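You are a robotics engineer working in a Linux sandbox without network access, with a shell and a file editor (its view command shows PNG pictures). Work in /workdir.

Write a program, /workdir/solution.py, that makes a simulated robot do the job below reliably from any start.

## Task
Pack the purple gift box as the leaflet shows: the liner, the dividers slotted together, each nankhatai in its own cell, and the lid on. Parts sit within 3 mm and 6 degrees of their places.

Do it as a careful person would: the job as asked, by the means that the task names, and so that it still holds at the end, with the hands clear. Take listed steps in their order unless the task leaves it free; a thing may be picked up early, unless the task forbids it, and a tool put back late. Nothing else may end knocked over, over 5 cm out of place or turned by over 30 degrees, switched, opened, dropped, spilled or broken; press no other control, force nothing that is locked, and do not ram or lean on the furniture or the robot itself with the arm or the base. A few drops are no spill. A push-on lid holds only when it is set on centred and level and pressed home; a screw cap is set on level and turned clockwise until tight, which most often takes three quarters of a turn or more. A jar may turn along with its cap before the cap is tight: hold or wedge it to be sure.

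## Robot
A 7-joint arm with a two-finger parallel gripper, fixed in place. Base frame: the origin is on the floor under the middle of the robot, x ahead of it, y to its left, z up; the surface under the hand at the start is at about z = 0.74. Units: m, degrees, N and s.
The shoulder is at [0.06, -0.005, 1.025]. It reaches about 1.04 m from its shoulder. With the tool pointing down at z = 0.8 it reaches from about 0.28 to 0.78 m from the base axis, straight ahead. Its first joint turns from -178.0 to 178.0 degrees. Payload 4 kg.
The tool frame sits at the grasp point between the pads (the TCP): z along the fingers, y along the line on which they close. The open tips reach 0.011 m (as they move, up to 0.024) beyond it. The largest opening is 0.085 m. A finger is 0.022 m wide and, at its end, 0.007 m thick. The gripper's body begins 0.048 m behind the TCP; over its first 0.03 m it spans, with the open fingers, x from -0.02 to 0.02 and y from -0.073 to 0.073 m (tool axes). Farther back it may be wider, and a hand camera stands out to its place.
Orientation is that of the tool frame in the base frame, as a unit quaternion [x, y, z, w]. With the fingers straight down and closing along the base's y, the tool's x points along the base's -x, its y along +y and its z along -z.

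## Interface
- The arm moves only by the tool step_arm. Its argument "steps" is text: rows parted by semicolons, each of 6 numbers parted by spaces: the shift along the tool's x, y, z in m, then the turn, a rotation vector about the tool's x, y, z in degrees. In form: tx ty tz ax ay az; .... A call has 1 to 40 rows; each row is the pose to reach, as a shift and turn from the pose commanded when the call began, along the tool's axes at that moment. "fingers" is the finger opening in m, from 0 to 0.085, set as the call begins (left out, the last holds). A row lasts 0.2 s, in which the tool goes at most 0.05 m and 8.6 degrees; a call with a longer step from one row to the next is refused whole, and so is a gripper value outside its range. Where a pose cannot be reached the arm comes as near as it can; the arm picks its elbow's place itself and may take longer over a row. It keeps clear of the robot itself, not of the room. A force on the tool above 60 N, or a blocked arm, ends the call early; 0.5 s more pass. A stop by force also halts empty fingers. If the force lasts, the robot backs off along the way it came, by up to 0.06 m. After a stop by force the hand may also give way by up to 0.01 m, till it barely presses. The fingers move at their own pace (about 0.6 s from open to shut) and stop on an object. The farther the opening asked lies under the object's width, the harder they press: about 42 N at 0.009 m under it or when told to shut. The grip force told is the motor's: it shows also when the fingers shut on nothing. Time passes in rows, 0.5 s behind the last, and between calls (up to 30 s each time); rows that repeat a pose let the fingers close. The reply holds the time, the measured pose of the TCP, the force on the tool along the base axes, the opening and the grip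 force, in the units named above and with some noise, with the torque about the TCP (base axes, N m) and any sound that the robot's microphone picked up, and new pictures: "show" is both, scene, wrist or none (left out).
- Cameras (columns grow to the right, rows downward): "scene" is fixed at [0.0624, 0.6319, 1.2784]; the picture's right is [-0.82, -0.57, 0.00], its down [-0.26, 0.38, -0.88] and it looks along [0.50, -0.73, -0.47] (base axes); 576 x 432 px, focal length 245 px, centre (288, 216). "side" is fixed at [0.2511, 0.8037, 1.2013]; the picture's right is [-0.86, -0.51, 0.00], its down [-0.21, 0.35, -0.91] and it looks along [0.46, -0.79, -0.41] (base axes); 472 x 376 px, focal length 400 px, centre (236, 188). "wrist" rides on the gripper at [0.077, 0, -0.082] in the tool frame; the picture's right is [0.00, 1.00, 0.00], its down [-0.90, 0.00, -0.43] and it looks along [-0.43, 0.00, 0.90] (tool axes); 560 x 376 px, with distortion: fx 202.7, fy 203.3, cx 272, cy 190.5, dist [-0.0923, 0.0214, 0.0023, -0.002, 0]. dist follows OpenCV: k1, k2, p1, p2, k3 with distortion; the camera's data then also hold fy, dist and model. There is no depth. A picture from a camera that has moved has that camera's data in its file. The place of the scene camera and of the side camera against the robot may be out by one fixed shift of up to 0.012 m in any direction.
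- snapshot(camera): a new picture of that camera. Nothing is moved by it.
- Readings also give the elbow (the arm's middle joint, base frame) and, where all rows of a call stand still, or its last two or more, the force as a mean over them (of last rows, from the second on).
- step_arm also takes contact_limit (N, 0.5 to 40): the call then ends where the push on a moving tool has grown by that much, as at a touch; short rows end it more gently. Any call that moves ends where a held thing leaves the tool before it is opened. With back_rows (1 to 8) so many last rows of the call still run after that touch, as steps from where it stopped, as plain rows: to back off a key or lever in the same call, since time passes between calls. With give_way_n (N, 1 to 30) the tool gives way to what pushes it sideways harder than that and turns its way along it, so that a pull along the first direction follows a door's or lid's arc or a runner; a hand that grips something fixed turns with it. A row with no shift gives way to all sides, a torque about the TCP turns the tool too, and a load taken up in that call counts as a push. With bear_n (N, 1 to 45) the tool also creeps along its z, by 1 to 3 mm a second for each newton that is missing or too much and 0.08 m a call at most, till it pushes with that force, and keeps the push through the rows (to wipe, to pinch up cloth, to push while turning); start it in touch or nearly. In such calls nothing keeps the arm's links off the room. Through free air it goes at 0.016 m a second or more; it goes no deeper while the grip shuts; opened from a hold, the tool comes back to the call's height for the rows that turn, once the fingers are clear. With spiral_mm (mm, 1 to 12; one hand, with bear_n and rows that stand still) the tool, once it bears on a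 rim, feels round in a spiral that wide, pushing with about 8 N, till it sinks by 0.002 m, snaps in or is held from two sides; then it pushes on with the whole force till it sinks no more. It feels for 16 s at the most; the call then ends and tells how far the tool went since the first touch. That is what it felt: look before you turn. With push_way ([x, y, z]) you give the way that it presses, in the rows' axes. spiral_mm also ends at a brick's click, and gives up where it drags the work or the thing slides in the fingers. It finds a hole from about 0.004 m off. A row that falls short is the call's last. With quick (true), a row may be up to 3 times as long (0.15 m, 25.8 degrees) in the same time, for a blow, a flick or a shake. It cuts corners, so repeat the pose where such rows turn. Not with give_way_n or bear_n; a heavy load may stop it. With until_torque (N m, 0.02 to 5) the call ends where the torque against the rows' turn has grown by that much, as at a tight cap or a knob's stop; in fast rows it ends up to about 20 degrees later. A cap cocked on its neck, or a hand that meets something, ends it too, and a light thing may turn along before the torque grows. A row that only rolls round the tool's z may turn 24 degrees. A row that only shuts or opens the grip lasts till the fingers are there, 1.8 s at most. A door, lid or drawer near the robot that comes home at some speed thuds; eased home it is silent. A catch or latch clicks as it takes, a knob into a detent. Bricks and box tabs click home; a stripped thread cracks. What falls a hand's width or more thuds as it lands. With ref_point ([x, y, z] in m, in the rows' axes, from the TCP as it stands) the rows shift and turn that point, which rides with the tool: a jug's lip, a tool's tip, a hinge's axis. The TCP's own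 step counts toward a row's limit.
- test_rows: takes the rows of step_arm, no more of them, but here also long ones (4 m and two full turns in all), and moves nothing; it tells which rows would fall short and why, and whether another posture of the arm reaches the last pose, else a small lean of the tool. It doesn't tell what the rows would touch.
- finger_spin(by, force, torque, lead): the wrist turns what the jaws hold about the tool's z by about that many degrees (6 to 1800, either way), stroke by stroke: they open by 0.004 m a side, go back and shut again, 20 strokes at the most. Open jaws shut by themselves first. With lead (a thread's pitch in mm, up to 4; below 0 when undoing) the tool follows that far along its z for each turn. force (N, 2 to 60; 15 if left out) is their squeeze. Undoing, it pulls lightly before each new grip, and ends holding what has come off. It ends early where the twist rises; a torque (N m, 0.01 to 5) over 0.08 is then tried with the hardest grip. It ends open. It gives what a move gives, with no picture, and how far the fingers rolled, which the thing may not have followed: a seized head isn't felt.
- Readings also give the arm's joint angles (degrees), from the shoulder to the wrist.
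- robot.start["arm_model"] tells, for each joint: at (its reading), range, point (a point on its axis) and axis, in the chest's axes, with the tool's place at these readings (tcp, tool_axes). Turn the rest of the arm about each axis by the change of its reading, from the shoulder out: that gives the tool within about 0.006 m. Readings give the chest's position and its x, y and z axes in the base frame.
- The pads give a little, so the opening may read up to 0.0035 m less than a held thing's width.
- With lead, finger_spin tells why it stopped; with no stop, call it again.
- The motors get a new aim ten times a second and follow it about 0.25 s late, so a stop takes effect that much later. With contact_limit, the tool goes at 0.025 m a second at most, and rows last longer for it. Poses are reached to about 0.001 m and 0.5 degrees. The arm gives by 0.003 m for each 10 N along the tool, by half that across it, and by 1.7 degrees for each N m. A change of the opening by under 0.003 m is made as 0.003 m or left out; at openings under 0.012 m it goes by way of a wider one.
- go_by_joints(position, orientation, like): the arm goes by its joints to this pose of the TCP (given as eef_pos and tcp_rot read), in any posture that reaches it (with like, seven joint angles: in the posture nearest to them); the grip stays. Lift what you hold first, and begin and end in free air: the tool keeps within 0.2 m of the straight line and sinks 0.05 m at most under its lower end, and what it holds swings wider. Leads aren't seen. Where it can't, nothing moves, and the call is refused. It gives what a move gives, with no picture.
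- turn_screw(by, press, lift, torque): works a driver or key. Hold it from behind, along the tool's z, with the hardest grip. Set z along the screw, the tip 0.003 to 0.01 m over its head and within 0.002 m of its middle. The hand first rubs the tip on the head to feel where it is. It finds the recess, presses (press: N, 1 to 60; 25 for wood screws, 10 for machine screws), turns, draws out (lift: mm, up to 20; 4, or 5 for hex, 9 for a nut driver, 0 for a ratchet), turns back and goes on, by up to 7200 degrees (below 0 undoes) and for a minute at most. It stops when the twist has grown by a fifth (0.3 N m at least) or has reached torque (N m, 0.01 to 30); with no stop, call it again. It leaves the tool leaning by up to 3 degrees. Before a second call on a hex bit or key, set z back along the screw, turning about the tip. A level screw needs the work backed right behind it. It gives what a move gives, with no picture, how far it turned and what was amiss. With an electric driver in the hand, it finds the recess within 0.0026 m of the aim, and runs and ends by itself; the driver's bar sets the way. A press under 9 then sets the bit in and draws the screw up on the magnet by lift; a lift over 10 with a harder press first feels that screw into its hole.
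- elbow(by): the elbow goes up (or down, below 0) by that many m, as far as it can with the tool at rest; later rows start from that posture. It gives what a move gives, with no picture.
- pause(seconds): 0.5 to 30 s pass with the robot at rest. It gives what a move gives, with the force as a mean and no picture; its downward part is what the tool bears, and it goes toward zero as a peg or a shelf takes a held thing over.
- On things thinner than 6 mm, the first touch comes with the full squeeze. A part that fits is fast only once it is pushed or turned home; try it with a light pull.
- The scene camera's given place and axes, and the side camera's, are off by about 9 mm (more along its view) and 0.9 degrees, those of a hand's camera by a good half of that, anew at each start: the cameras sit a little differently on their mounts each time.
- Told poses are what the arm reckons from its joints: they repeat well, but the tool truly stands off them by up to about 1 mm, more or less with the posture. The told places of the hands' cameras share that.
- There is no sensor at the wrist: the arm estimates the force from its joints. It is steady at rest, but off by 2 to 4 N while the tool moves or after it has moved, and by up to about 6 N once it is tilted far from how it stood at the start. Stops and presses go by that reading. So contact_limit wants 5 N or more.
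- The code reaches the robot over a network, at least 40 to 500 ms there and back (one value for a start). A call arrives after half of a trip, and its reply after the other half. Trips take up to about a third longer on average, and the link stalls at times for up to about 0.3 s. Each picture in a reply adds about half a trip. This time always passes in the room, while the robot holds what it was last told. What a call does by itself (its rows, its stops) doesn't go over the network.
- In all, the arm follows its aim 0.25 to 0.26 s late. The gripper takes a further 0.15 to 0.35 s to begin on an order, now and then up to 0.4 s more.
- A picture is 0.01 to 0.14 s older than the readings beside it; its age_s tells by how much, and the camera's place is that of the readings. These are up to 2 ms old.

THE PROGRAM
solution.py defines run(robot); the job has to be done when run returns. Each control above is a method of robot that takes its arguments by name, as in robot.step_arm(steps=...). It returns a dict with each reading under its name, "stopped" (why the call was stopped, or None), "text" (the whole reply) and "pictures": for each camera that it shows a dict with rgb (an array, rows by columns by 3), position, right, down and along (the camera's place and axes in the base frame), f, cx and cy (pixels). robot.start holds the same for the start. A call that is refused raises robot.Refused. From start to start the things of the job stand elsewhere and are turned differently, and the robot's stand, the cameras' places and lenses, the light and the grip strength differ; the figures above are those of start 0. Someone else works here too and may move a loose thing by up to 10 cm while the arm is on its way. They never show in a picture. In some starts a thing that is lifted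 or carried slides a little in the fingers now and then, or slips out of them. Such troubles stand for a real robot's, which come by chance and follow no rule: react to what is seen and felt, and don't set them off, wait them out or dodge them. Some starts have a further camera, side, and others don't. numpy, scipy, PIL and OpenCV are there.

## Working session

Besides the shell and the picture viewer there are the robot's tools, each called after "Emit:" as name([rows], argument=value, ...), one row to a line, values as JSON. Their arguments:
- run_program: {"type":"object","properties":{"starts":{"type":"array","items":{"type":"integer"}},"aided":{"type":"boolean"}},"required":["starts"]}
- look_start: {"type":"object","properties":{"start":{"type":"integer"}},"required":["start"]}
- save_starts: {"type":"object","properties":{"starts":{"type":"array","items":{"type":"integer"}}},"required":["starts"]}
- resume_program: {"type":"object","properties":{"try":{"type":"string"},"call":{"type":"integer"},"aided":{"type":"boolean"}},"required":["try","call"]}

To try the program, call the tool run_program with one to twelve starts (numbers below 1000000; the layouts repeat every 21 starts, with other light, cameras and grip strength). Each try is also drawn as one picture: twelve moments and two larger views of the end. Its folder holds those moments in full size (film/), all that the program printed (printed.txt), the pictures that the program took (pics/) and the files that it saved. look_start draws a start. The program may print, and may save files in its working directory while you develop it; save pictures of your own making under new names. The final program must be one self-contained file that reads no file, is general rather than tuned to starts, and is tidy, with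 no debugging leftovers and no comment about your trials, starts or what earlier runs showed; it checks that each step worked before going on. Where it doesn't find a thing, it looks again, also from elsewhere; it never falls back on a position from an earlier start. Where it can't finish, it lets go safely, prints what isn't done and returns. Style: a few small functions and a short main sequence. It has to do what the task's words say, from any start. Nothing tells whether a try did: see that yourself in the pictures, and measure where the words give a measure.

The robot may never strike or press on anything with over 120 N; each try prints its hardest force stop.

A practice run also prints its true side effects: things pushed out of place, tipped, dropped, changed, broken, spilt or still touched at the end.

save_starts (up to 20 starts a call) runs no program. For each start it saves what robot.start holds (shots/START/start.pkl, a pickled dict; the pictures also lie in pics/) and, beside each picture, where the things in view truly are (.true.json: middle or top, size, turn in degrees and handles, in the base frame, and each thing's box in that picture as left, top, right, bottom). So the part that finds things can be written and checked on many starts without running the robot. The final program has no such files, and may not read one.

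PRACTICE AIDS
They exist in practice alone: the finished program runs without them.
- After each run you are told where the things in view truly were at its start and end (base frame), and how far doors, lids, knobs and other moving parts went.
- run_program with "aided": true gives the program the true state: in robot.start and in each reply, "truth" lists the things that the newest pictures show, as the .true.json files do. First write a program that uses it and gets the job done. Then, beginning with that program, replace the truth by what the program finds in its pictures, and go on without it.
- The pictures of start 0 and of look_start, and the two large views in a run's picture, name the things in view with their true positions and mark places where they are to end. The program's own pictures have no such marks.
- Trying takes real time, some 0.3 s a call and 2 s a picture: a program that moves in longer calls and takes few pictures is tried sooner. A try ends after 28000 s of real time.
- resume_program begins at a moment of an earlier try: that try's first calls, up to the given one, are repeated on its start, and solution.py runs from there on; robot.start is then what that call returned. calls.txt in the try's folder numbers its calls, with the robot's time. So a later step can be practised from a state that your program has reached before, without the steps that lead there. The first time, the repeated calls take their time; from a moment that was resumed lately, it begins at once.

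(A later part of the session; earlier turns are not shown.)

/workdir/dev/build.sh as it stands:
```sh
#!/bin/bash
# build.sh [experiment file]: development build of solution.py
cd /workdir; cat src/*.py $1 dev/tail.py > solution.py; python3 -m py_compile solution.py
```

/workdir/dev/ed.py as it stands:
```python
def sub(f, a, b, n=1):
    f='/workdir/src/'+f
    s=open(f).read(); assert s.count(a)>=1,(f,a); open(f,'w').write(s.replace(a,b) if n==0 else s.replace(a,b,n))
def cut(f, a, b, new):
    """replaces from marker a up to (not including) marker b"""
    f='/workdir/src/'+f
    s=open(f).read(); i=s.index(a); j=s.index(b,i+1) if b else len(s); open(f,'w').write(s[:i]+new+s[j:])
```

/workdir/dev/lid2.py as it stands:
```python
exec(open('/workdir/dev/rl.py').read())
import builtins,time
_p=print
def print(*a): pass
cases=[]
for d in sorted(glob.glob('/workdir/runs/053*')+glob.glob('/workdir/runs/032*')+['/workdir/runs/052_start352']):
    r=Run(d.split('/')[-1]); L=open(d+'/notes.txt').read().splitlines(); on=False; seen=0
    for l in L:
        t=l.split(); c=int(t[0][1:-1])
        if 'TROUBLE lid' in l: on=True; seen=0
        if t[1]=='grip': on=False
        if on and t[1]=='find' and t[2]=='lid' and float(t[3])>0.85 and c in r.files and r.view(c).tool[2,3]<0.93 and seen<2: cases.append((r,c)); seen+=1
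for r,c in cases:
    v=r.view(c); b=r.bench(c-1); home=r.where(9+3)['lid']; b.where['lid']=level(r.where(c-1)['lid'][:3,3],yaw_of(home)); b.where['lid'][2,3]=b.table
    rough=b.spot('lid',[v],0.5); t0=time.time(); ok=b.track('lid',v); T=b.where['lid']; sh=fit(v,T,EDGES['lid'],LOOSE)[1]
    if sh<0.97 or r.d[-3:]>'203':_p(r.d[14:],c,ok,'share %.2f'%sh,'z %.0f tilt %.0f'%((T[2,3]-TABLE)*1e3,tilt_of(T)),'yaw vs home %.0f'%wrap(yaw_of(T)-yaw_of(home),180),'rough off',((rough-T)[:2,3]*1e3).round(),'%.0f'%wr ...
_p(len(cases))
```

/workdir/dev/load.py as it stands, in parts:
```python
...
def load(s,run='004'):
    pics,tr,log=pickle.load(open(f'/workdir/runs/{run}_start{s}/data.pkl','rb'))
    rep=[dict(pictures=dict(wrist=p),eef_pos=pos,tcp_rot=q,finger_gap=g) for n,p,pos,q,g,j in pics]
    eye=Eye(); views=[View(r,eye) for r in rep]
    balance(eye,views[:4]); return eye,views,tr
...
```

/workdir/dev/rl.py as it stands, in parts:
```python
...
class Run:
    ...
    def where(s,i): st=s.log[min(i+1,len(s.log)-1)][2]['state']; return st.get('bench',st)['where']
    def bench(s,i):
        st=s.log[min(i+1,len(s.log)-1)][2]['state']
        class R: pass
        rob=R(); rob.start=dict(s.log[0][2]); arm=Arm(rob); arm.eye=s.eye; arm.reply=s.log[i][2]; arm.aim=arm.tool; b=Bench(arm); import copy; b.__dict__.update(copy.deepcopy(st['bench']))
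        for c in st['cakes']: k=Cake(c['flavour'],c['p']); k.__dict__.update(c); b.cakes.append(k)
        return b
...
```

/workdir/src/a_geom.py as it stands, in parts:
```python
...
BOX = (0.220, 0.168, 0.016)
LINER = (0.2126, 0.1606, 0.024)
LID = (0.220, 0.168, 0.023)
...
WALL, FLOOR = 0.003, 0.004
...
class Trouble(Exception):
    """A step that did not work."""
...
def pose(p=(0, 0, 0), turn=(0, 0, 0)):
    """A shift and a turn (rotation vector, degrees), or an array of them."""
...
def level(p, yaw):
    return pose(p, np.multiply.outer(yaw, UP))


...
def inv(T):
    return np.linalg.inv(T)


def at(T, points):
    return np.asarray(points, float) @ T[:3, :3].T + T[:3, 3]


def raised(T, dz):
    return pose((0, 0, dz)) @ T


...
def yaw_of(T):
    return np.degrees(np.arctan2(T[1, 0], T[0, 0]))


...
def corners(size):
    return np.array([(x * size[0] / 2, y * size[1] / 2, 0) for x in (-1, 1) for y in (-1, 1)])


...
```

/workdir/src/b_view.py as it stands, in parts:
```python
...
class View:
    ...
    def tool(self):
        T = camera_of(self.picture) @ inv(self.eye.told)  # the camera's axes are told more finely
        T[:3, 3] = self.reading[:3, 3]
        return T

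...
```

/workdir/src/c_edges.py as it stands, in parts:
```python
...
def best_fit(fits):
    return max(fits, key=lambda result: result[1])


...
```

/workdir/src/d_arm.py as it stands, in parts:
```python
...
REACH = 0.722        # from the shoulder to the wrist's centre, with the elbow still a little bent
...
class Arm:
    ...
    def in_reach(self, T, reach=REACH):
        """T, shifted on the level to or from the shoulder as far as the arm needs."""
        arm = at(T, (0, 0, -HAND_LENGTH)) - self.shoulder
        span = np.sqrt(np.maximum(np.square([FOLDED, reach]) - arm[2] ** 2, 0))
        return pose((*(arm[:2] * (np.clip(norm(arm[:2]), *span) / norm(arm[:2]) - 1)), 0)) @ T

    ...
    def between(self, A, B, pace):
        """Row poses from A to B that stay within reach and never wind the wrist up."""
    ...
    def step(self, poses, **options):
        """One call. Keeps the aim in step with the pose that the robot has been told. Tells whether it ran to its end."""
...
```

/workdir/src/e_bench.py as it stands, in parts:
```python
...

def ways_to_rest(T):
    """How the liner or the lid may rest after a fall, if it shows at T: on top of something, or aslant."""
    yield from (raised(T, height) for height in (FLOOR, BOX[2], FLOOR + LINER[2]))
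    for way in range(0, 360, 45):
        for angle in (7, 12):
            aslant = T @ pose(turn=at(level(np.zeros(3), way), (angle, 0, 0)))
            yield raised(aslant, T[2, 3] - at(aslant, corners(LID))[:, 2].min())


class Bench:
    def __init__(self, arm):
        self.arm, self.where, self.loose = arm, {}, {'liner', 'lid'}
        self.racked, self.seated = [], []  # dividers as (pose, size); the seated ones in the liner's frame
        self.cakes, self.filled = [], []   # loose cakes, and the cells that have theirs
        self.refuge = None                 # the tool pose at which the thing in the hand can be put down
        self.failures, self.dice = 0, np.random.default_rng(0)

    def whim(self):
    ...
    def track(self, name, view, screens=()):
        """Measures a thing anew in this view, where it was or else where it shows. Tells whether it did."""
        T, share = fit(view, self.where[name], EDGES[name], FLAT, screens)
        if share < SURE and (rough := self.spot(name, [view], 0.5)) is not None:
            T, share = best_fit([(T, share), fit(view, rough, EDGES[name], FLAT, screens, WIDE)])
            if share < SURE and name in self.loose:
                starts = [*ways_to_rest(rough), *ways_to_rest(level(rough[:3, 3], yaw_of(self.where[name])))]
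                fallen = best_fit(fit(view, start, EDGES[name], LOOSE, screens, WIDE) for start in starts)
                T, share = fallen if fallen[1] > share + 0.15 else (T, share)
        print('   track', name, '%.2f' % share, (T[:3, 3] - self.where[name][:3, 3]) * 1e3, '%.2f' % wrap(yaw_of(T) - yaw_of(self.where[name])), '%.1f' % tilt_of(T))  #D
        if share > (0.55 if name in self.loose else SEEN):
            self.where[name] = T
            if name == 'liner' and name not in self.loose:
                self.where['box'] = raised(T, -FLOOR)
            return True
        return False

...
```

```bash
cd /workdir && cat > /tmp/e.py <<'E'
exec(open('/workdir/dev/ed.py').read())
sub('e_bench.py',"""                starts = [*ways_to_rest(rough), *ways_to_rest(level(rough[:3, 3], yaw_of(self.where[name])))]
""","""                starts = ways_to_rest(rough, yaw_of(self.where[name]))
""")
cut('e_bench.py',"def ways_to_rest","class Bench","""def ways_to_rest(rough, old_yaw):
    \"\"\"How the liner or the lid may rest after a fall, if it shows about there: on top of something, or aslant.\"\"\"
    for yaw in (yaw_of(rough), old_yaw, old_yaw - 10, old_yaw + 10):
        T = level(rough[:3, 3], yaw)
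        yield from (raised(T, height) for height in (FLOOR, BOX[2], FLOOR + LINER[2]))
        for way, angle in product(range(0, 360, 45), (7, 12)):
            aslant = T @ pose(turn=at(level(np.zeros(3), way), (angle, 0, 0)))
            yield raised(aslant, T[2, 3] - at(aslant, corners(LID))[:, 2].min())


""")
sub('c_edges.py',"""    return max(fits, key=lambda result: result[1])
""","""    \"\"\"The best of these fits, or the first that leaves nothing to be wished for.\"\"\"
    best = (None, -1)
    for result in fits:
        best = max(best, result, key=lambda result: result[1])
        if best[1] > 0.95:
            break
    return best
""")
E
python3 /tmp/e.py; OMP_NUM_THREADS=1 python3 dev/lid2.py
```

```text
052_start352 339 True share 1.00 z 21 tilt 9 yaw vs home -5 rough off [  7. -11.] 8 0.9s
053_start204 137 True share 1.00 z 26 tilt 11 yaw vs home -5 rough off [ 6. -7.] 80 2.8s
053_start204 143 True share 1.00 z 26 tilt 11 yaw vs home -5 rough off [ 6. -8.] 80 3.6s
053_start205 134 True share 1.00 z 25 tilt 6 yaw vs home -6 rough off [-2. -7.] 12 0.7s
053_start205 146 True share 1.00 z 25 tilt 5 yaw vs home -4 rough off [-1. 29.] -68 3.3s
053_start205 148 True share 1.00 z 25 tilt 5 yaw vs home -4 rough off [11.  1.] 85 3.0s
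053_start206 132 True share 1.00 z 15 tilt 7 yaw vs home -2 rough off [7. 1.] -4 0.8s
053_start206 160 False share 0.55 z 0 tilt 0 yaw vs home 0 rough off [16.  8.] -75 9.8s
053_start206 166 True share 0.54 z 21 tilt 23 yaw vs home -5 rough off [12. 13.] -70 11.0s
053_start207 138 True share 1.00 z 27 tilt 6 yaw vs home 0 rough off [-4. -6.] -0 0.7s
053_start207 150 True share 1.00 z 25 tilt 5 yaw vs home 2 rough off [-10.  -0.] -2 0.7s
053_start208 128 True share 1.00 z 7 tilt 4 yaw vs home -1 rough off [ 5. -4.] -2 0.7s
053_start208 145 True share 1.00 z 25 tilt 5 yaw vs home -1 rough off [5. 4.] 85 3.5s
053_start208 151 True share 1.00 z 24 tilt 5 yaw vs home -1 rough off [ 6. -1.] 85 2.8s
42
```

```bash
cd /workdir && cat > /tmp/e.py <<'E'
exec(open('/workdir/dev/ed.py').read())
cut('e_bench.py',"def ways_to_rest","class Bench","""def ways_to_rest(rough, old_yaw):
    \"\"\"How the liner or the lid may rest after a fall, if it shows about there: on top of something, or aslant.\"\"\"
    aside = [level(rough[:3, 3], old_yaw) @ pose(shift) for shift in 0.02 * corners((1, 1))]
    for T in (rough, level(rough[:3, 3], old_yaw), *aside):
        yield from (raised(T, height) for height in (FLOOR, BOX[2], FLOOR + LINER[2]))
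        for way, angle in product(range(0, 360, 45), (7, 12)):
            aslant = T @ pose(turn=at(level(np.zeros(3), way), (angle, 0, 0)))
            yield raised(aslant, T[2, 3] - at(aslant, corners(LID))[:, 2].min())


""")
E
python3 /tmp/e.py; OMP_NUM_THREADS=1 python3 dev/lid2.py | grep "206\|False\|share 0"
```

```text
053_start206 132 True share 1.00 z 15 tilt 7 yaw vs home -2 rough off [7. 1.] -4 0.7s
053_start206 160 True share 1.00 z 27 tilt 2 yaw vs home -11 rough off [21. 11.] -64 9.0s
053_start206 166 True share 1.00 z 27 tilt 2 yaw vs home -11 rough off [21. 10.] -64 7.1s
```

```bash
cd /workdir && cat > dev/e14.py <<'E'
_insert = insert
_dropped = {}
def insert(bench, part, held, seat):
    arm = bench.arm
    if isinstance(part, Lid) and _dropped.get(id(part), 0) < 4:
        _dropped[id(part)] = _dropped.get(id(part), 0) + 1
        rng = np.random.default_rng(int(abs(arm.tool[0, 3] * 1e6)))
        hover = raised(bench.where[part.base] @ seat, part.entry + 0.018) @ inv(held)
        hover = arm.in_reach(pose(at(level(np.zeros(3), yaw_of(hover)), part.aside(held))) @ hover, REACH + 0.01)
        poses = [arm.aim]
        for T in bench.way(hover): poses += arm.between(poses[-1], T, 0.045)
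        poses = poses[1:] + [poses[-1]] * 3; k = rng.integers(0, (len(poses) - 1) * _dropped[id(part)] // 4 + 1)
        gap = arm.gap; arm.load = arm.load[:0]
        if k: arm.step(poses[:k])
        arm.step(poses[k:k + 3], fingers=gap + 0.008)
        arm.left_at = arm.aim
        print('DROP', k, len(poses))
        raise Trouble('dropped on purpose')
    return _insert(bench, part, held, seat)
Bench.whim = lambda self: self.dice.uniform(0, 8) * (self.failures > 4)
E
dev/build.sh dev/e14.py
```

```text
(no output)
```

Emit:
run_program(starts=[326,323,452,350,339,467,446,332,413,431,351,343])

```text
start 326: the program ran to its end; ended at 974 s after 435 calls; force stops 0; side effects: none; picture: runs/054_start326/film.png
truly, at the start (base frame, m): gift box middle [0.744, -0.145, 0.748], turned -90.0 degrees; gold liner middle [0.573, -0.434, 0.752], turned -92.0 degrees; long divider middle [0.605, -0.158, 0.755], turned -82.0 degrees; long divider middle [0.579, -0.161, 0.755], turned -82.0 degrees; short divider middle [0.553, -0.165, 0.755], turned -82.0 degrees; short divider middle [0.527, -0.169, 0.755], turned -82.0 degrees; short divider middle [0.502, -0.172, 0.755], turned -82.0 degrees; pistachio nankhatai middle [0.643, 0.295, 0.754], turned -71.0 degrees; pistachio nankhatai middle [0.575, 0.042, 0.758], turned -175.0 degrees; pistachio nankhatai middle [0.981, 0.194, 0.754], turned 159.0 degrees; pistachio nankhatai middle [0.745, 0.182, 0.758], turned 93.0 degrees; rose nankhatai middle [0.492, 0.033, 0.754], turned -100.0 degrees; rose nankhatai middle [0.652, 0.11, 0.758], turned -90.0 degrees; rose nankhatai middle [0.72, 0.11, 0.758], turned -90.0 degrees; rose nankhatai middle [0.587, 0.134, 0.758], turned -79.0 degrees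; cocoa nankhatai middle [0.49, 0.143, 0.754], turned 56.0 degrees
truly, at the end (base frame, m): gift box middle [0.744, -0.145, 0.748], turned -90.0 degrees; gold liner middle [0.744, -0.145, 0.756], turned -90.0 degrees; long divider middle [0.771, -0.144, 0.753], turned -90.0 degrees; long divider middle [0.719, -0.145, 0.753], turned -90.0 degrees; short divider middle [0.744, -0.144, 0.753], turned 0.0 degrees; short divider middle [0.745, -0.197, 0.753], turned 0.0 degrees; short divider middle [0.744, -0.093, 0.753], turned 0.0 degrees; pistachio nankhatai middle [0.693, -0.067, 0.758], turned -100.0 degrees; pistachio nankhatai middle [0.693, -0.223, 0.758], turned 164.0 degrees; pistachio nankhatai middle [0.796, -0.064, 0.758], turned -171.0 degrees; pistachio nankhatai middle [0.796, -0.222, 0.758], turned 34.0 degrees; rose nankhatai middle [0.693, -0.119, 0.758], turned -118.0 degrees; rose nankhatai middle [0.745, -0.067, 0.758], turned -102.0 degrees; rose nankhatai middle [0.797, -0.17, 0.758], turned -132.0 degrees; rose nankhatai middle [0.744, -0.222, 0.758], turned -155.0 degrees; cocoa nankhatai middle [0.692, -0.171, 0.758], turned 35.0 degrees

start 323: the program ran to its end; ended at 727 s after 420 calls; force stops 0; side effects: none; picture: runs/054_start323/film.png
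truly, at the start (base frame, m): gift box middle [0.691, -0.154, 0.748], turned -83.0 degrees; gold liner middle [0.513, -0.448, 0.752], turned -87.0 degrees; long divider middle [0.552, -0.144, 0.755], turned -87.0 degrees; long divider middle [0.526, -0.145, 0.755], turned -87.0 degrees; short divider middle [0.501, -0.147, 0.755], turned -87.0 degrees; short divider middle [0.475, -0.148, 0.755], turned -87.0 degrees; short divider middle [0.449, -0.15, 0.755], turned -87.0 degrees; pistachio nankhatai middle [0.534, 0.18, 0.758], turned -90.0 degrees; pistachio nankhatai middle [0.618, 0.323, 0.754], turned 177.0 degrees; pistachio nankhatai middle [0.555, 0.032, 0.758], turned -40.0 degrees; pistachio nankhatai middle [0.738, 0.18, 0.758], turned -90.0 degrees; rose nankhatai middle [0.448, 0.012, 0.754], turned -72.0 degrees; rose nankhatai middle [0.602, 0.11, 0.758], turned -90.0 degrees; rose nankhatai middle [0.908, 0.255, 0.754], turned 3.0 degrees; rose nankhatai middle [0.669, 0.186, 0.758], turned 51.0 degrees; cocoa nankhatai middle [0.54, 0.29, 0.754], turned -19.0 degrees
truly, at the end (base frame, m): gift box middle [0.691, -0.154, 0.748], turned -83.0 degrees; gold liner middle [0.69, -0.154, 0.756], turned -83.0 degrees; long divider middle [0.716, -0.15, 0.753], turned -83.0 degrees; long divider middle [0.664, -0.157, 0.753], turned -83.0 degrees; short divider middle [0.69, -0.153, 0.753], turned 7.0 degrees; short divider middle [0.696, -0.205, 0.753], turned 7.0 degrees; short divider middle [0.684, -0.102, 0.753], turned 7.0 degrees; pistachio nankhatai middle [0.629, -0.082, 0.758], turned -119.0 degrees; pistachio nankhatai middle [0.75, -0.226, 0.758], turned 123.0 degrees; pistachio nankhatai middle [0.648, -0.237, 0.758], turned -68.0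 degrees; pistachio nankhatai middle [0.734, -0.071, 0.758], turned -112.0 degrees; rose nankhatai middle [0.635, -0.134, 0.758], turned -69.0 degrees; rose nankhatai middle [0.7, -0.231, 0.758], turned 176.0 degrees; rose nankhatai middle [0.744, -0.174, 0.758], turned -20.0 degrees; rose nankhatai middle [0.682, -0.076, 0.758], turned 25.0 degrees; cocoa nankhatai middle [0.694, -0.18, 0.758], turned -89.0 degrees

start 452: the program ran to its end; ended at 892 s after 443 calls; force stops 0; side effects: none; picture: runs/054_start452/film.png
truly, at the start (base frame, m): gift box middle [0.744, -0.145, 0.748], turned -90.0 degrees; gold liner middle [0.573, -0.434, 0.752], turned -92.0 degrees; long divider middle [0.605, -0.158, 0.755], turned -82.0 degrees; long divider middle [0.579, -0.161, 0.755], turned -82.0 degrees; short divider middle [0.553, -0.165, 0.755], turned -82.0 degrees; short divider middle [0.527, -0.169, 0.755], turned -82.0 degrees; short divider middle [0.502, -0.172, 0.755], turned -82.0 degrees; pistachio nankhatai middle [0.643, 0.295, 0.754], turned -71.0 degrees; pistachio nankhatai middle [0.575, 0.042, 0.758], turned -175.0 degrees; pistachio nankhatai middle [0.981, 0.194, 0.754], turned 159.0 degrees; pistachio nankhatai middle [0.745, 0.182, 0.758], turned 93.0 degrees; rose nankhatai middle [0.492, 0.033, 0.754], turned -100.0 degrees; rose nankhatai middle [0.652, 0.11, 0.758], turned -90.0 degrees; rose nankhatai middle [0.72, 0.11, 0.758], turned -90.0 degrees; rose nankhatai middle [0.587, 0.134, 0.758], turned -79.0 degrees; cocoa nankhatai middle [0.49, 0.143, 0.754], turned 56.0 degrees
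truly, at the end (base frame, m): gift box middle [0.744, -0.145, 0.748], turned -90.0 degrees; gold liner middle [0.744, -0.144, 0.756], turned -90.0 degrees; long divider middle [0.77, -0.144, 0.753], turned -90.0 degrees; long divider middle [0.717, -0.144, 0.753], turned -90.0 degrees; short divider middle [0.744, -0.144, 0.753], turned 0.0 degrees; short divider middle [0.744, -0.196, 0.753], turned 0.0 degrees; short divider middle [0.744, -0.092, 0.753], turned 0.0 degrees; pistachio nankhatai middle [0.692, -0.067, 0.758], turned -102.0 degrees; pistachio nankhatai middle [0.69, -0.22, 0.758], turned 164.0 degrees; pistachio nankhatai middle [0.796, -0.066, 0.758], turned -170.0 degrees; pistachio nankhatai middle [0.795, -0.224, 0.758], turned 34.0 degrees; rose nankhatai middle [0.692, -0.118, 0.758], turned -118.0 degrees; rose nankhatai middle [0.743, -0.066, 0.758], turned -102.0 degrees; rose nankhatai middle [0.795, -0.171, 0.758], turned -132.0 degrees; rose nankhatai middle [0.743, -0.223, 0.758], turned -111.0 degrees; cocoa nankhatai middle [0.692, -0.17, 0.758], turned 34.0 degrees

start 350: the program ran to its end; ended at 968 s after 446 calls; force stops 0; side effects: none; picture: runs/054_start350/film.png
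truly, at the start (base frame, m): gift box middle [0.767, -0.005, 0.748], turned -47.0 degrees; gold liner middle [0.854, -0.344, 0.752], turned -47.0 degrees; long divider middle [0.694, -0.12, 0.755], turned -46.0 degrees; long divider middle [0.675, -0.139, 0.755], turned -46.0 degrees; short divider middle [0.656, -0.157, 0.755], turned -46.0 degrees; short divider middle [0.638, -0.175, 0.755], turned -46.0 degrees; short divider middle [0.619, -0.193, 0.755], turned -46.0 degrees; pistachio nankhatai middle [0.396, 0.231, 0.754], turned 119.0 degrees; pistachio nankhatai middle [0.489, -0.057, 0.754], turned 75.0 degrees; pistachio nankhatai middle [0.398, 0.025, 0.754], turned -158.0 degrees; pistachio nankhatai middle [0.537, 0.252, 0.758], turned -31.0 degrees; rose nankhatai middle [0.426, 0.122, 0.758], turned 75.0 degrees; rose nankhatai middle [0.525, 0.115, 0.758], turned -45.0 degrees; rose nankhatai middle [0.352, 0.167, 0.754], turned -74.0 degrees; rose nankhatai middle [0.621, 0.211, 0.758], turned -45.0 degrees; cocoa nankhatai middle [0.549, 0.03, 0.758], turned -122.0 degrees
truly, at the end (base frame, m): gift box middle [0.767, -0.005, 0.748], turned -47.0 degrees; gold liner middle [0.766, -0.005, 0.756], turned -47.0 degrees; long divider middle [0.784, 0.013, 0.753], turned -47.0 degrees; long divider middle [0.746, -0.022, 0.753], turned -47.0 degrees; short divider middle [0.765, -0.005, 0.753], turned 43.0 degrees; short divider middle [0.8, -0.043, 0.753], turned 43.0 degrees; short divider middle [0.73, 0.033, 0.753], turned 43.0 degrees; pistachio nankhatai middle [0.673, 0.018, 0.758], turned 79.0 degrees; pistachio nankhatai middle [0.856, -0.027, 0.758], turned 78.0 degrees; pistachio nankhatai middle [0.78, -0.097, 0.758], turned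 -167.0 degrees; pistachio nankhatai middle [0.75, 0.088, 0.758], turned -44.0 degrees; rose nankhatai middle [0.818, -0.062, 0.758], turned 39.0 degrees; rose nankhatai middle [0.713, 0.052, 0.758], turned -105.0 degrees; rose nankhatai middle [0.709, -0.021, 0.758], turned -59.0 degrees; rose nankhatai middle [0.821, 0.012, 0.758], turned -52.0 degrees; cocoa nankhatai middle [0.783, -0.024, 0.758], turned -136.0 degrees

start 339: the program ran to its end; ended at 780 s after 404 calls; force stops 0; side effects: none; picture: runs/054_start339/film.png
truly, at the start (base frame, m): gift box middle [0.745, -0.102, 0.748], turned -89.0 degrees; gold liner middle [0.579, -0.353, 0.752], turned -86.0 degrees; long divider middle [0.603, -0.113, 0.755], turned -92.0 degrees; long divider middle [0.577, -0.112, 0.755], turned -92.0 degrees; short divider middle [0.551, -0.112, 0.755], turned -92.0 degrees; short divider middle [0.525, -0.111, 0.755], turned -92.0 degrees; short divider middle [0.499, -0.11, 0.755], turned -92.0 degrees; pistachio nankhatai middle [0.492, 0.069, 0.754], turned -171.0 degrees; pistachio nankhatai middle [0.672, 0.222, 0.758], turned -177.0 degrees; pistachio nankhatai middle [0.58, 0.339, 0.754], turned -95.0 degrees; pistachio nankhatai middle [0.976, 0.25, 0.754], turned -68.0 degrees; rose nankhatai middle [0.674, 0.379, 0.754], turned -37.0 degrees; rose nankhatai middle [0.652, 0.16, 0.758], turned -90.0 degrees; rose nankhatai middle [0.72, 0.099, 0.758], turned -74.0 degrees; rose nankhatai middle [0.788, 0.16, 0.758], turned -90.0 degrees; cocoa nankhatai middle [0.501, 0.136, 0.754], turned 177.0 degrees
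truly, at the end (base frame, m): gift box middle [0.746, -0.102, 0.748], turned -89.0 degrees; gold liner middle [0.745, -0.103, 0.756], turned -89.0 degrees; long divider middle [0.771, -0.102, 0.753], turned -89.0 degrees; long divider middle [0.719, -0.103, 0.753], turned -89.0 degrees; short divider middle [0.745, -0.103, 0.753], turned 1.0 degrees; short divider middle [0.747, -0.155, 0.753], turned 1.0 degrees; short divider middle [0.744, -0.05, 0.753], turned 1.0 degrees; pistachio nankhatai middle [0.695, -0.182, 0.758], turned 150.0 degrees; pistachio nankhatai middle [0.799, -0.179, 0.758], turned 120.0 degrees; pistachio nankhatai middle [0.692, -0.026, 0.758], turned -126.0 degrees; pistachio nankhatai middle [0.797, -0.024, 0.758], turned -37.0 degrees; rose nankhatai middle [0.744, -0.025, 0.758], turned -69.0 degrees; rose nankhatai middle [0.693, -0.077, 0.758], turned -117.0 degrees; rose nankhatai middle [0.747, -0.181, 0.758], turned -96.0 degrees; rose nankhatai middle [0.798, -0.127, 0.758], turned -115.0 degrees; cocoa nankhatai middle [0.693, -0.13, 0.758], turned 160.0 degrees

start 467: the program ran to its end; ended at 710 s after 403 calls; force stops 0; side effects: none; picture: runs/054_start467/film.png
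truly, at the start (base frame, m): gift box middle [0.702, -0.114, 0.748], turned -86.0 degrees; gold liner middle [0.507, -0.356, 0.752], turned -86.0 degrees; long divider middle [0.556, -0.098, 0.755], turned -90.0 degrees; long divider middle [0.53, -0.098, 0.755], turned -90.0 degrees; short divider middle [0.504, -0.098, 0.755], turned -90.0 degrees; short divider middle [0.478, -0.098, 0.755], turned -90.0 degrees; short divider middle [0.452, -0.098, 0.755], turned -90.0 degrees; pistachio nankhatai middle [0.434, 0.166, 0.754], turned -154.0 degrees; pistachio nankhatai middle [0.606, 0.072, 0.758], turned 66.0 degrees; pistachio nankhatai middle [0.644, 0.227, 0.758], turned -114.0 degrees; pistachio nankhatai middle [0.748, 0.108, 0.758], turned 71.0 degrees; rose nankhatai middle [0.917, 0.191, 0.754], turned -18.0 degrees; rose nankhatai middle [0.602, 0.16, 0.758], turned -90.0 degrees; rose nankhatai middle [0.53, 0.222, 0.758], turned 71.0 degrees; rose nankhatai middle [0.436, 0.08, 0.754], turned 88.0 degrees; cocoa nankhatai middle [0.534, 0.09, 0.758], turned -90.0 degrees
truly, at the end (base frame, m): gift box middle [0.703, -0.113, 0.748], turned -86.0 degrees; gold liner middle [0.703, -0.114, 0.756], turned -86.0 degrees; long divider middle [0.729, -0.112, 0.753], turned -86.0 degrees; long divider middle [0.677, -0.115, 0.753], turned -86.0 degrees; short divider middle [0.703, -0.114, 0.753], turned 4.0 degrees; short divider middle [0.706, -0.165, 0.753], turned 4.0 degrees; short divider middle [0.699, -0.061, 0.753], turned 4.0 degrees; pistachio nankhatai middle [0.657, -0.196, 0.758], turned 171.0 degrees; pistachio nankhatai middle [0.646, -0.04, 0.758], turned 45.0 degrees; pistachio nankhatai middle [0.76, -0.189, 0.758], turned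 -162.0 degrees; pistachio nankhatai middle [0.75, -0.033, 0.758], turned 36.0 degrees; rose nankhatai middle [0.756, -0.137, 0.758], turned 0.0 degrees; rose nankhatai middle [0.697, -0.036, 0.758], turned -102.0 degrees; rose nankhatai middle [0.708, -0.191, 0.758], turned -42.0 degrees; rose nankhatai middle [0.649, -0.092, 0.758], turned 72.0 degrees; cocoa nankhatai middle [0.653, -0.144, 0.758], turned -97.0 degrees

start 446: the program ran to its end; ended at 815 s after 415 calls; force stops 0; side effects: none; picture: runs/054_start446/film.png
truly, at the start (base frame, m): gift box middle [0.702, -0.114, 0.748], turned -86.0 degrees; gold liner middle [0.507, -0.356, 0.752], turned -86.0 degrees; long divider middle [0.556, -0.098, 0.755], turned -90.0 degrees; long divider middle [0.53, -0.098, 0.755], turned -90.0 degrees; short divider middle [0.504, -0.098, 0.755], turned -90.0 degrees; short divider middle [0.478, -0.098, 0.755], turned -90.0 degrees; short divider middle [0.452, -0.098, 0.755], turned -90.0 degrees; pistachio nankhatai middle [0.434, 0.166, 0.754], turned -154.0 degrees; pistachio nankhatai middle [0.606, 0.072, 0.758], turned 66.0 degrees; pistachio nankhatai middle [0.644, 0.227, 0.758], turned -114.0 degrees; pistachio nankhatai middle [0.748, 0.108, 0.758], turned 71.0 degrees; rose nankhatai middle [0.917, 0.191, 0.754], turned -18.0 degrees; rose nankhatai middle [0.602, 0.16, 0.758], turned -90.0 degrees; rose nankhatai middle [0.53, 0.222, 0.758], turned 71.0 degrees; rose nankhatai middle [0.436, 0.08, 0.754], turned 88.0 degrees; cocoa nankhatai middle [0.534, 0.09, 0.758], turned -90.0 degrees
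truly, at the end (base frame, m): gift box middle [0.703, -0.113, 0.748], turned -86.0 degrees; gold liner middle [0.703, -0.114, 0.756], turned -85.0 degrees; long divider middle [0.729, -0.112, 0.753], turned -86.0 degrees; long divider middle [0.677, -0.115, 0.753], turned -86.0 degrees; short divider middle [0.703, -0.114, 0.753], turned 4.0 degrees; short divider middle [0.707, -0.166, 0.753], turned 3.0 degrees; short divider middle [0.699, -0.061, 0.753], turned 5.0 degrees; pistachio nankhatai middle [0.655, -0.19, 0.758], turned 169.0 degrees; pistachio nankhatai middle [0.644, -0.04, 0.758], turned 92.0 degrees; pistachio nankhatai middle [0.762, -0.188, 0.758], turned -161.0 degrees; pistachio nankhatai middle [0.75, -0.032, 0.758], turned 36.0 degrees; rose nankhatai middle [0.757, -0.137, 0.758], turned -1.0 degrees; rose nankhatai middle [0.697, -0.036, 0.758], turned -101.0 degrees; rose nankhatai middle [0.71, -0.192, 0.758], turned -41.0 degrees; rose nankhatai middle [0.649, -0.092, 0.758], turned 82.0 degrees; cocoa nankhatai middle [0.654, -0.143, 0.758], turned -97.0 degrees

start 332: the program ran to its end; ended at 851 s after 442 calls; force stops 0; side effects: none; picture: runs/054_start332/film.png
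truly, at the start (base frame, m): gift box middle [0.638, 0.032, 0.748], turned -101.0 degrees; gold liner middle [0.471, -0.233, 0.752], turned -98.0 degrees; long divider middle [0.502, 0.052, 0.755], turned -87.0 degrees; long divider middle [0.476, 0.05, 0.755], turned -87.0 degrees; short divider middle [0.45, 0.049, 0.755], turned -87.0 degrees; short divider middle [0.424, 0.047, 0.755], turned -87.0 degrees; short divider middle [0.398, 0.045, 0.755], turned -87.0 degrees; pistachio nankhatai middle [0.484, 0.38, 0.758], turned -90.0 degrees; pistachio nankhatai middle [0.56, 0.535, 0.754], turned -81.0 degrees; pistachio nankhatai middle [0.484, 0.491, 0.754], turned 120.0 degrees; pistachio nankhatai middle [0.483, 0.24, 0.758], turned -174.0 degrees; rose nankhatai middle [0.484, 0.31, 0.758], turned -90.0 degrees; rose nankhatai middle [0.552, 0.31, 0.758], turned -90.0 degrees; rose nankhatai middle [0.609, 0.351, 0.758], turned -4.0 degrees; rose nankhatai middle [0.691, 0.251, 0.758], turned -179.0 degrees; cocoa nankhatai middle [0.393, 0.251, 0.754], turned -115.0 degrees
truly, at the end (base frame, m): gift box middle [0.638, 0.032, 0.748], turned -101.0 degrees; gold liner middle [0.637, 0.033, 0.756], turned -101.0 degrees; long divider middle [0.663, 0.028, 0.753], turned -101.0 degrees; long divider middle [0.612, 0.038, 0.753], turned -101.0 degrees; short divider middle [0.637, 0.033, 0.753], turned 169.0 degrees; short divider middle [0.628, -0.018, 0.753], turned 169.0 degrees; short divider middle [0.647, 0.084, 0.753], turned -11.0 degrees; pistachio nankhatai middle [0.601, 0.12, 0.758], turned -112.0 degrees; pistachio nankhatai middle [0.702, 0.099, 0.758], turned -92.0 degrees; pistachio nankhatai middle [0.673, -0.054, 0.758], turned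 64.0 degrees; pistachio nankhatai middle [0.571, -0.033, 0.758], turned 159.0 degrees; rose nankhatai middle [0.592, 0.068, 0.758], turned -131.0 degrees; rose nankhatai middle [0.622, -0.044, 0.758], turned -136.0 degrees; rose nankhatai middle [0.652, 0.11, 0.758], turned 23.0 degrees; rose nankhatai middle [0.683, -0.002, 0.758], turned 150.0 degrees; cocoa nankhatai middle [0.582, 0.017, 0.758], turned -162.0 degrees

start 413: the program ran to its end; ended at 757 s after 419 calls; force stops 0; side effects: none; picture: runs/054_start413/film.png
truly, at the start (base frame, m): gift box middle [0.767, -0.005, 0.748], turned -47.0 degrees; gold liner middle [0.854, -0.344, 0.752], turned -47.0 degrees; long divider middle [0.694, -0.12, 0.755], turned -46.0 degrees; long divider middle [0.675, -0.139, 0.755], turned -46.0 degrees; short divider middle [0.656, -0.157, 0.755], turned -46.0 degrees; short divider middle [0.638, -0.175, 0.755], turned -46.0 degrees; short divider middle [0.619, -0.193, 0.755], turned -46.0 degrees; pistachio nankhatai middle [0.396, 0.231, 0.754], turned 119.0 degrees; pistachio nankhatai middle [0.489, -0.057, 0.754], turned 75.0 degrees; pistachio nankhatai middle [0.398, 0.025, 0.754], turned -158.0 degrees; pistachio nankhatai middle [0.537, 0.252, 0.758], turned -31.0 degrees; rose nankhatai middle [0.426, 0.122, 0.758], turned 75.0 degrees; rose nankhatai middle [0.525, 0.115, 0.758], turned -45.0 degrees; rose nankhatai middle [0.352, 0.167, 0.754], turned -74.0 degrees; rose nankhatai middle [0.621, 0.211, 0.758], turned -45.0 degrees; cocoa nankhatai middle [0.549, 0.03, 0.758], turned -122.0 degrees
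truly, at the end (base frame, m): gift box middle [0.767, -0.005, 0.748], turned -47.0 degrees; gold liner middle [0.766, -0.005, 0.756], turned -47.0 degrees; long divider middle [0.785, 0.013, 0.753], turned -47.0 degrees; long divider middle [0.746, -0.022, 0.753], turned -47.0 degrees; short divider middle [0.766, -0.005, 0.753], turned 43.0 degrees; short divider middle [0.801, -0.043, 0.753], turned 43.0 degrees; short divider middle [0.73, 0.033, 0.753], turned 43.0 degrees; pistachio nankhatai middle [0.674, 0.017, 0.758], turned 80.0 degrees; pistachio nankhatai middle [0.855, -0.026, 0.758], turned 78.0 degrees; pistachio nankhatai middle [0.779, -0.097, 0.758], turned -167.0 degrees; pistachio nankhatai middle [0.751, 0.088, 0.758], turned -44.0 degrees; rose nankhatai middle [0.819, -0.062, 0.758], turned 54.0 degrees; rose nankhatai middle [0.713, 0.051, 0.758], turned -105.0 degrees; rose nankhatai middle [0.709, -0.021, 0.758], turned -60.0 degrees; rose nankhatai middle [0.821, 0.012, 0.758], turned -44.0 degrees; cocoa nankhatai middle [0.783, -0.024, 0.758], turned -127.0 degrees

start 431: the program ran to its end; ended at 725 s after 402 calls; force stops 0; side effects: none; picture: runs/054_start431/film.png
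truly, at the start (base frame, m): gift box middle [0.744, -0.145, 0.748], turned -90.0 degrees; gold liner middle [0.573, -0.435, 0.752], turned -92.0 degrees; long divider middle [0.605, -0.158, 0.755], turned -82.0 degrees; long divider middle [0.579, -0.162, 0.755], turned -82.0 degrees; short divider middle [0.553, -0.165, 0.755], turned -82.0 degrees; short divider middle [0.527, -0.169, 0.755], turned -82.0 degrees; short divider middle [0.502, -0.173, 0.755], turned -82.0 degrees; pistachio nankhatai middle [0.643, 0.294, 0.754], turned -71.0 degrees; pistachio nankhatai middle [0.575, 0.042, 0.758], turned -175.0 degrees; pistachio nankhatai middle [0.981, 0.194, 0.754], turned 159.0 degrees; pistachio nankhatai middle [0.745, 0.182, 0.758], turned 93.0 degrees; rose nankhatai middle [0.492, 0.032, 0.754], turned -100.0 degrees; rose nankhatai middle [0.652, 0.11, 0.758], turned -90.0 degrees; rose nankhatai middle [0.72, 0.11, 0.758], turned -90.0 degrees; rose nankhatai middle [0.587, 0.134, 0.758], turned -79.0 degrees; cocoa nankhatai middle [0.49, 0.143, 0.754], turned 56.0 degrees
truly, at the end (base frame, m): gift box middle [0.744, -0.145, 0.748], turned -90.0 degrees; gold liner middle [0.744, -0.144, 0.756], turned -90.0 degrees; long divider middle [0.77, -0.145, 0.753], turned -90.0 degrees; long divider middle [0.718, -0.145, 0.753], turned -90.0 degrees; short divider middle [0.744, -0.145, 0.753], turned 0.0 degrees; short divider middle [0.744, -0.196, 0.753], turned 0.0 degrees; short divider middle [0.745, -0.093, 0.753], turned 0.0 degrees; pistachio nankhatai middle [0.692, -0.067, 0.758], turned -101.0 degrees; pistachio nankhatai middle [0.692, -0.223, 0.758], turned 163.0 degrees; pistachio nankhatai middle [0.796, -0.068, 0.758], turned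 -170.0 degrees; pistachio nankhatai middle [0.796, -0.224, 0.758], turned 34.0 degrees; rose nankhatai middle [0.692, -0.118, 0.758], turned -118.0 degrees; rose nankhatai middle [0.744, -0.067, 0.758], turned -102.0 degrees; rose nankhatai middle [0.796, -0.168, 0.758], turned -132.0 degrees; rose nankhatai middle [0.743, -0.223, 0.758], turned -110.0 degrees; cocoa nankhatai middle [0.692, -0.17, 0.758], turned 35.0 degrees

start 351: the program ran to its end; ended at 832 s after 441 calls; force stops 0; side effects: none; picture: runs/054_start351/film.png
truly, at the start (base frame, m): gift box middle [0.7, -0.093, 0.748], turned -93.0 degrees; gold liner middle [0.507, -0.402, 0.752], turned -87.0 degrees; long divider middle [0.556, -0.113, 0.755], turned -93.0 degrees; long divider middle [0.53, -0.111, 0.755], turned -93.0 degrees; short divider middle [0.504, -0.11, 0.755], turned -93.0 degrees; short divider middle [0.478, -0.108, 0.755], turned -93.0 degrees; short divider middle [0.452, -0.107, 0.755], turned -93.0 degrees; pistachio nankhatai middle [0.519, 0.323, 0.754], turned 88.0 degrees; pistachio nankhatai middle [0.653, 0.221, 0.758], turned -75.0 degrees; pistachio nankhatai middle [0.811, 0.263, 0.754], turned 70.0 degrees; pistachio nankhatai middle [0.618, 0.337, 0.754], turned 137.0 degrees; rose nankhatai middle [0.536, 0.079, 0.758], turned 105.0 degrees; rose nankhatai middle [0.602, 0.16, 0.758], turned -90.0 degrees; rose nankhatai middle [0.45, 0.079, 0.754], turned 76.0 degrees; rose nankhatai middle [0.738, 0.16, 0.758], turned -90.0 degrees; cocoa nankhatai middle [0.446, 0.175, 0.754], turned -173.0 degrees
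truly, at the end (base frame, m): gift box middle [0.701, -0.093, 0.748], turned -93.0 degrees; gold liner middle [0.701, -0.093, 0.756], turned -93.0 degrees; long divider middle [0.727, -0.094, 0.753], turned -93.0 degrees; long divider middle [0.675, -0.091, 0.753], turned -94.0 degrees; short divider middle [0.701, -0.093, 0.753], turned -4.0 degrees; short divider middle [0.698, -0.145, 0.753], turned -2.0 degrees; short divider middle [0.704, -0.04, 0.753], turned -3.0 degrees; pistachio nankhatai middle [0.645, -0.166, 0.758], turned 38.0 degrees; pistachio nankhatai middle [0.654, -0.012, 0.758], turned -101.0 degrees; pistachio nankhatai middle [0.758, -0.018, 0.758], turned 94.0 degrees; pistachio nankhatai middle [0.748, -0.168, 0.758], turned 83.0 degrees; rose nankhatai middle [0.696, -0.17, 0.758], turned 78.0 degrees; rose nankhatai middle [0.706, -0.016, 0.758], turned -109.0 degrees; rose nankhatai middle [0.65, -0.063, 0.758], turned 60.0 degrees; rose nankhatai middle [0.752, -0.122, 0.758], turned -104.0 degrees; cocoa nankhatai middle [0.647, -0.116, 0.758], turned 160.0 degrees

start 343: the program ran to its end; ended at 866 s after 388 calls; force stops 0; side effects: none; picture: runs/054_start343/film.png
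truly, at the start (base frame, m): gift box middle [0.632, -0.064, 0.748], turned -92.0 degrees; gold liner middle [0.483, -0.337, 0.752], turned -94.0 degrees; long divider middle [0.509, -0.068, 0.755], turned -87.0 degrees; long divider middle [0.483, -0.07, 0.755], turned -87.0 degrees; short divider middle [0.457, -0.071, 0.755], turned -87.0 degrees; short divider middle [0.431, -0.072, 0.755], turned -87.0 degrees; short divider middle [0.405, -0.074, 0.755], turned -87.0 degrees; pistachio nankhatai middle [0.545, 0.369, 0.754], turned -90.0 degrees; pistachio nankhatai middle [0.614, 0.28, 0.758], turned -179.0 degrees; pistachio nankhatai middle [0.892, 0.351, 0.754], turned -147.0 degrees; pistachio nankhatai middle [0.564, 0.466, 0.754], turned -132.0 degrees; rose nankhatai middle [0.389, 0.285, 0.754], turned -50.0 degrees; rose nankhatai middle [0.552, 0.21, 0.758], turned -90.0 degrees; rose nankhatai middle [0.49, 0.219, 0.758], turned 177.0 degrees; rose nankhatai middle [0.679, 0.234, 0.758], turned 28.0 degrees; cocoa nankhatai middle [0.494, 0.147, 0.758], turned -96.0 degrees
truly, at the end (base frame, m): gift box middle [0.633, -0.064, 0.748], turned -92.0 degrees; gold liner middle [0.633, -0.063, 0.756], turned -92.0 degrees; long divider middle [0.659, -0.065, 0.753], turned -92.0 degrees; long divider middle [0.607, -0.063, 0.753], turned -92.0 degrees; short divider middle [0.633, -0.064, 0.753], turned -2.0 degrees; short divider middle [0.631, -0.116, 0.753], turned -3.0 degrees; short divider middle [0.635, -0.012, 0.753], turned -3.0 degrees; pistachio nankhatai middle [0.578, -0.139, 0.758], turned -143.0 degrees; pistachio nankhatai middle [0.585, 0.016, 0.758], turned 150.0 degrees; pistachio nankhatai middle [0.688, 0.013, 0.758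], turned -125.0 degrees; pistachio nankhatai middle [0.682, -0.143, 0.758], turned 169.0 degrees; rose nankhatai middle [0.583, -0.036, 0.758], turned -94.0 degrees; rose nankhatai middle [0.637, 0.014, 0.758], turned -116.0 degrees; rose nankhatai middle [0.63, -0.142, 0.758], turned 130.0 degrees; rose nankhatai middle [0.684, -0.092, 0.758], turned 6.0 degrees; cocoa nankhatai middle [0.581, -0.087, 0.758], turned -119.0 degrees
```

```bash
cd /workdir; ls; ls -d runs/054* 2>/dev/null | head -20; ls dev; cat dev/build.sh
```

```text
__pycache__
dev
pics
runs
shots
show.py
solution.py
src
start0
v
runs/054_start323
runs/054_start326
runs/054_start332
runs/054_start339
runs/054_start343
runs/054_start350
runs/054_start351
runs/054_start413
runs/054_start431
runs/054_start446
runs/054_start452
runs/054_start467
an.py
ba0.py
build.sh
cakes.pkl
cal.pkl
calv.py
col.py
col1.py
col2.py
col3.py
col4.py
col5.py
cols.pkl
drift.py
e1.py
e10.py
e11.py
e12.py
e13.py
e14.py
e2.py
e3.py
e4.py
e5.py
e6.py
e7.py
e8.py
e9.py
ed.py
elb.py
ext.npy
ext.py
fov.py
gr.py
gr2.py
gr3.py
grips.py
inhand.py
land.py
land2.py
land3.py
land4.py
land5.py
lay.py
lib0.py
lid1.py
lid2.py
load.py
miss.py
mk.py
mont.py
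moves.py
ov.py
refit.py
res.py
rl.py
showlog.py
slides.py
slips.py
slips2.py
sn.py
t1.py
t10.py
t11.py
t12.py
t13.py
t14.py
t15.py
t16.py
t17.py
t18.py
t2.py
t3.py
t4.py
t5.py
t6.py
t7.py
t8.py
t9.py
t_end.py
t_placed.py
t_rack.py
t_ridge.py
t_strip.py
tail.py
tails.py
tr.py
zoom.py
#!/bin/bash
# build.sh [experiment file]: development build of solution.py
cd /workdir; cat src/*.py $1 dev/tail.py > solution.py; python3 -m py_compile solution.py
```

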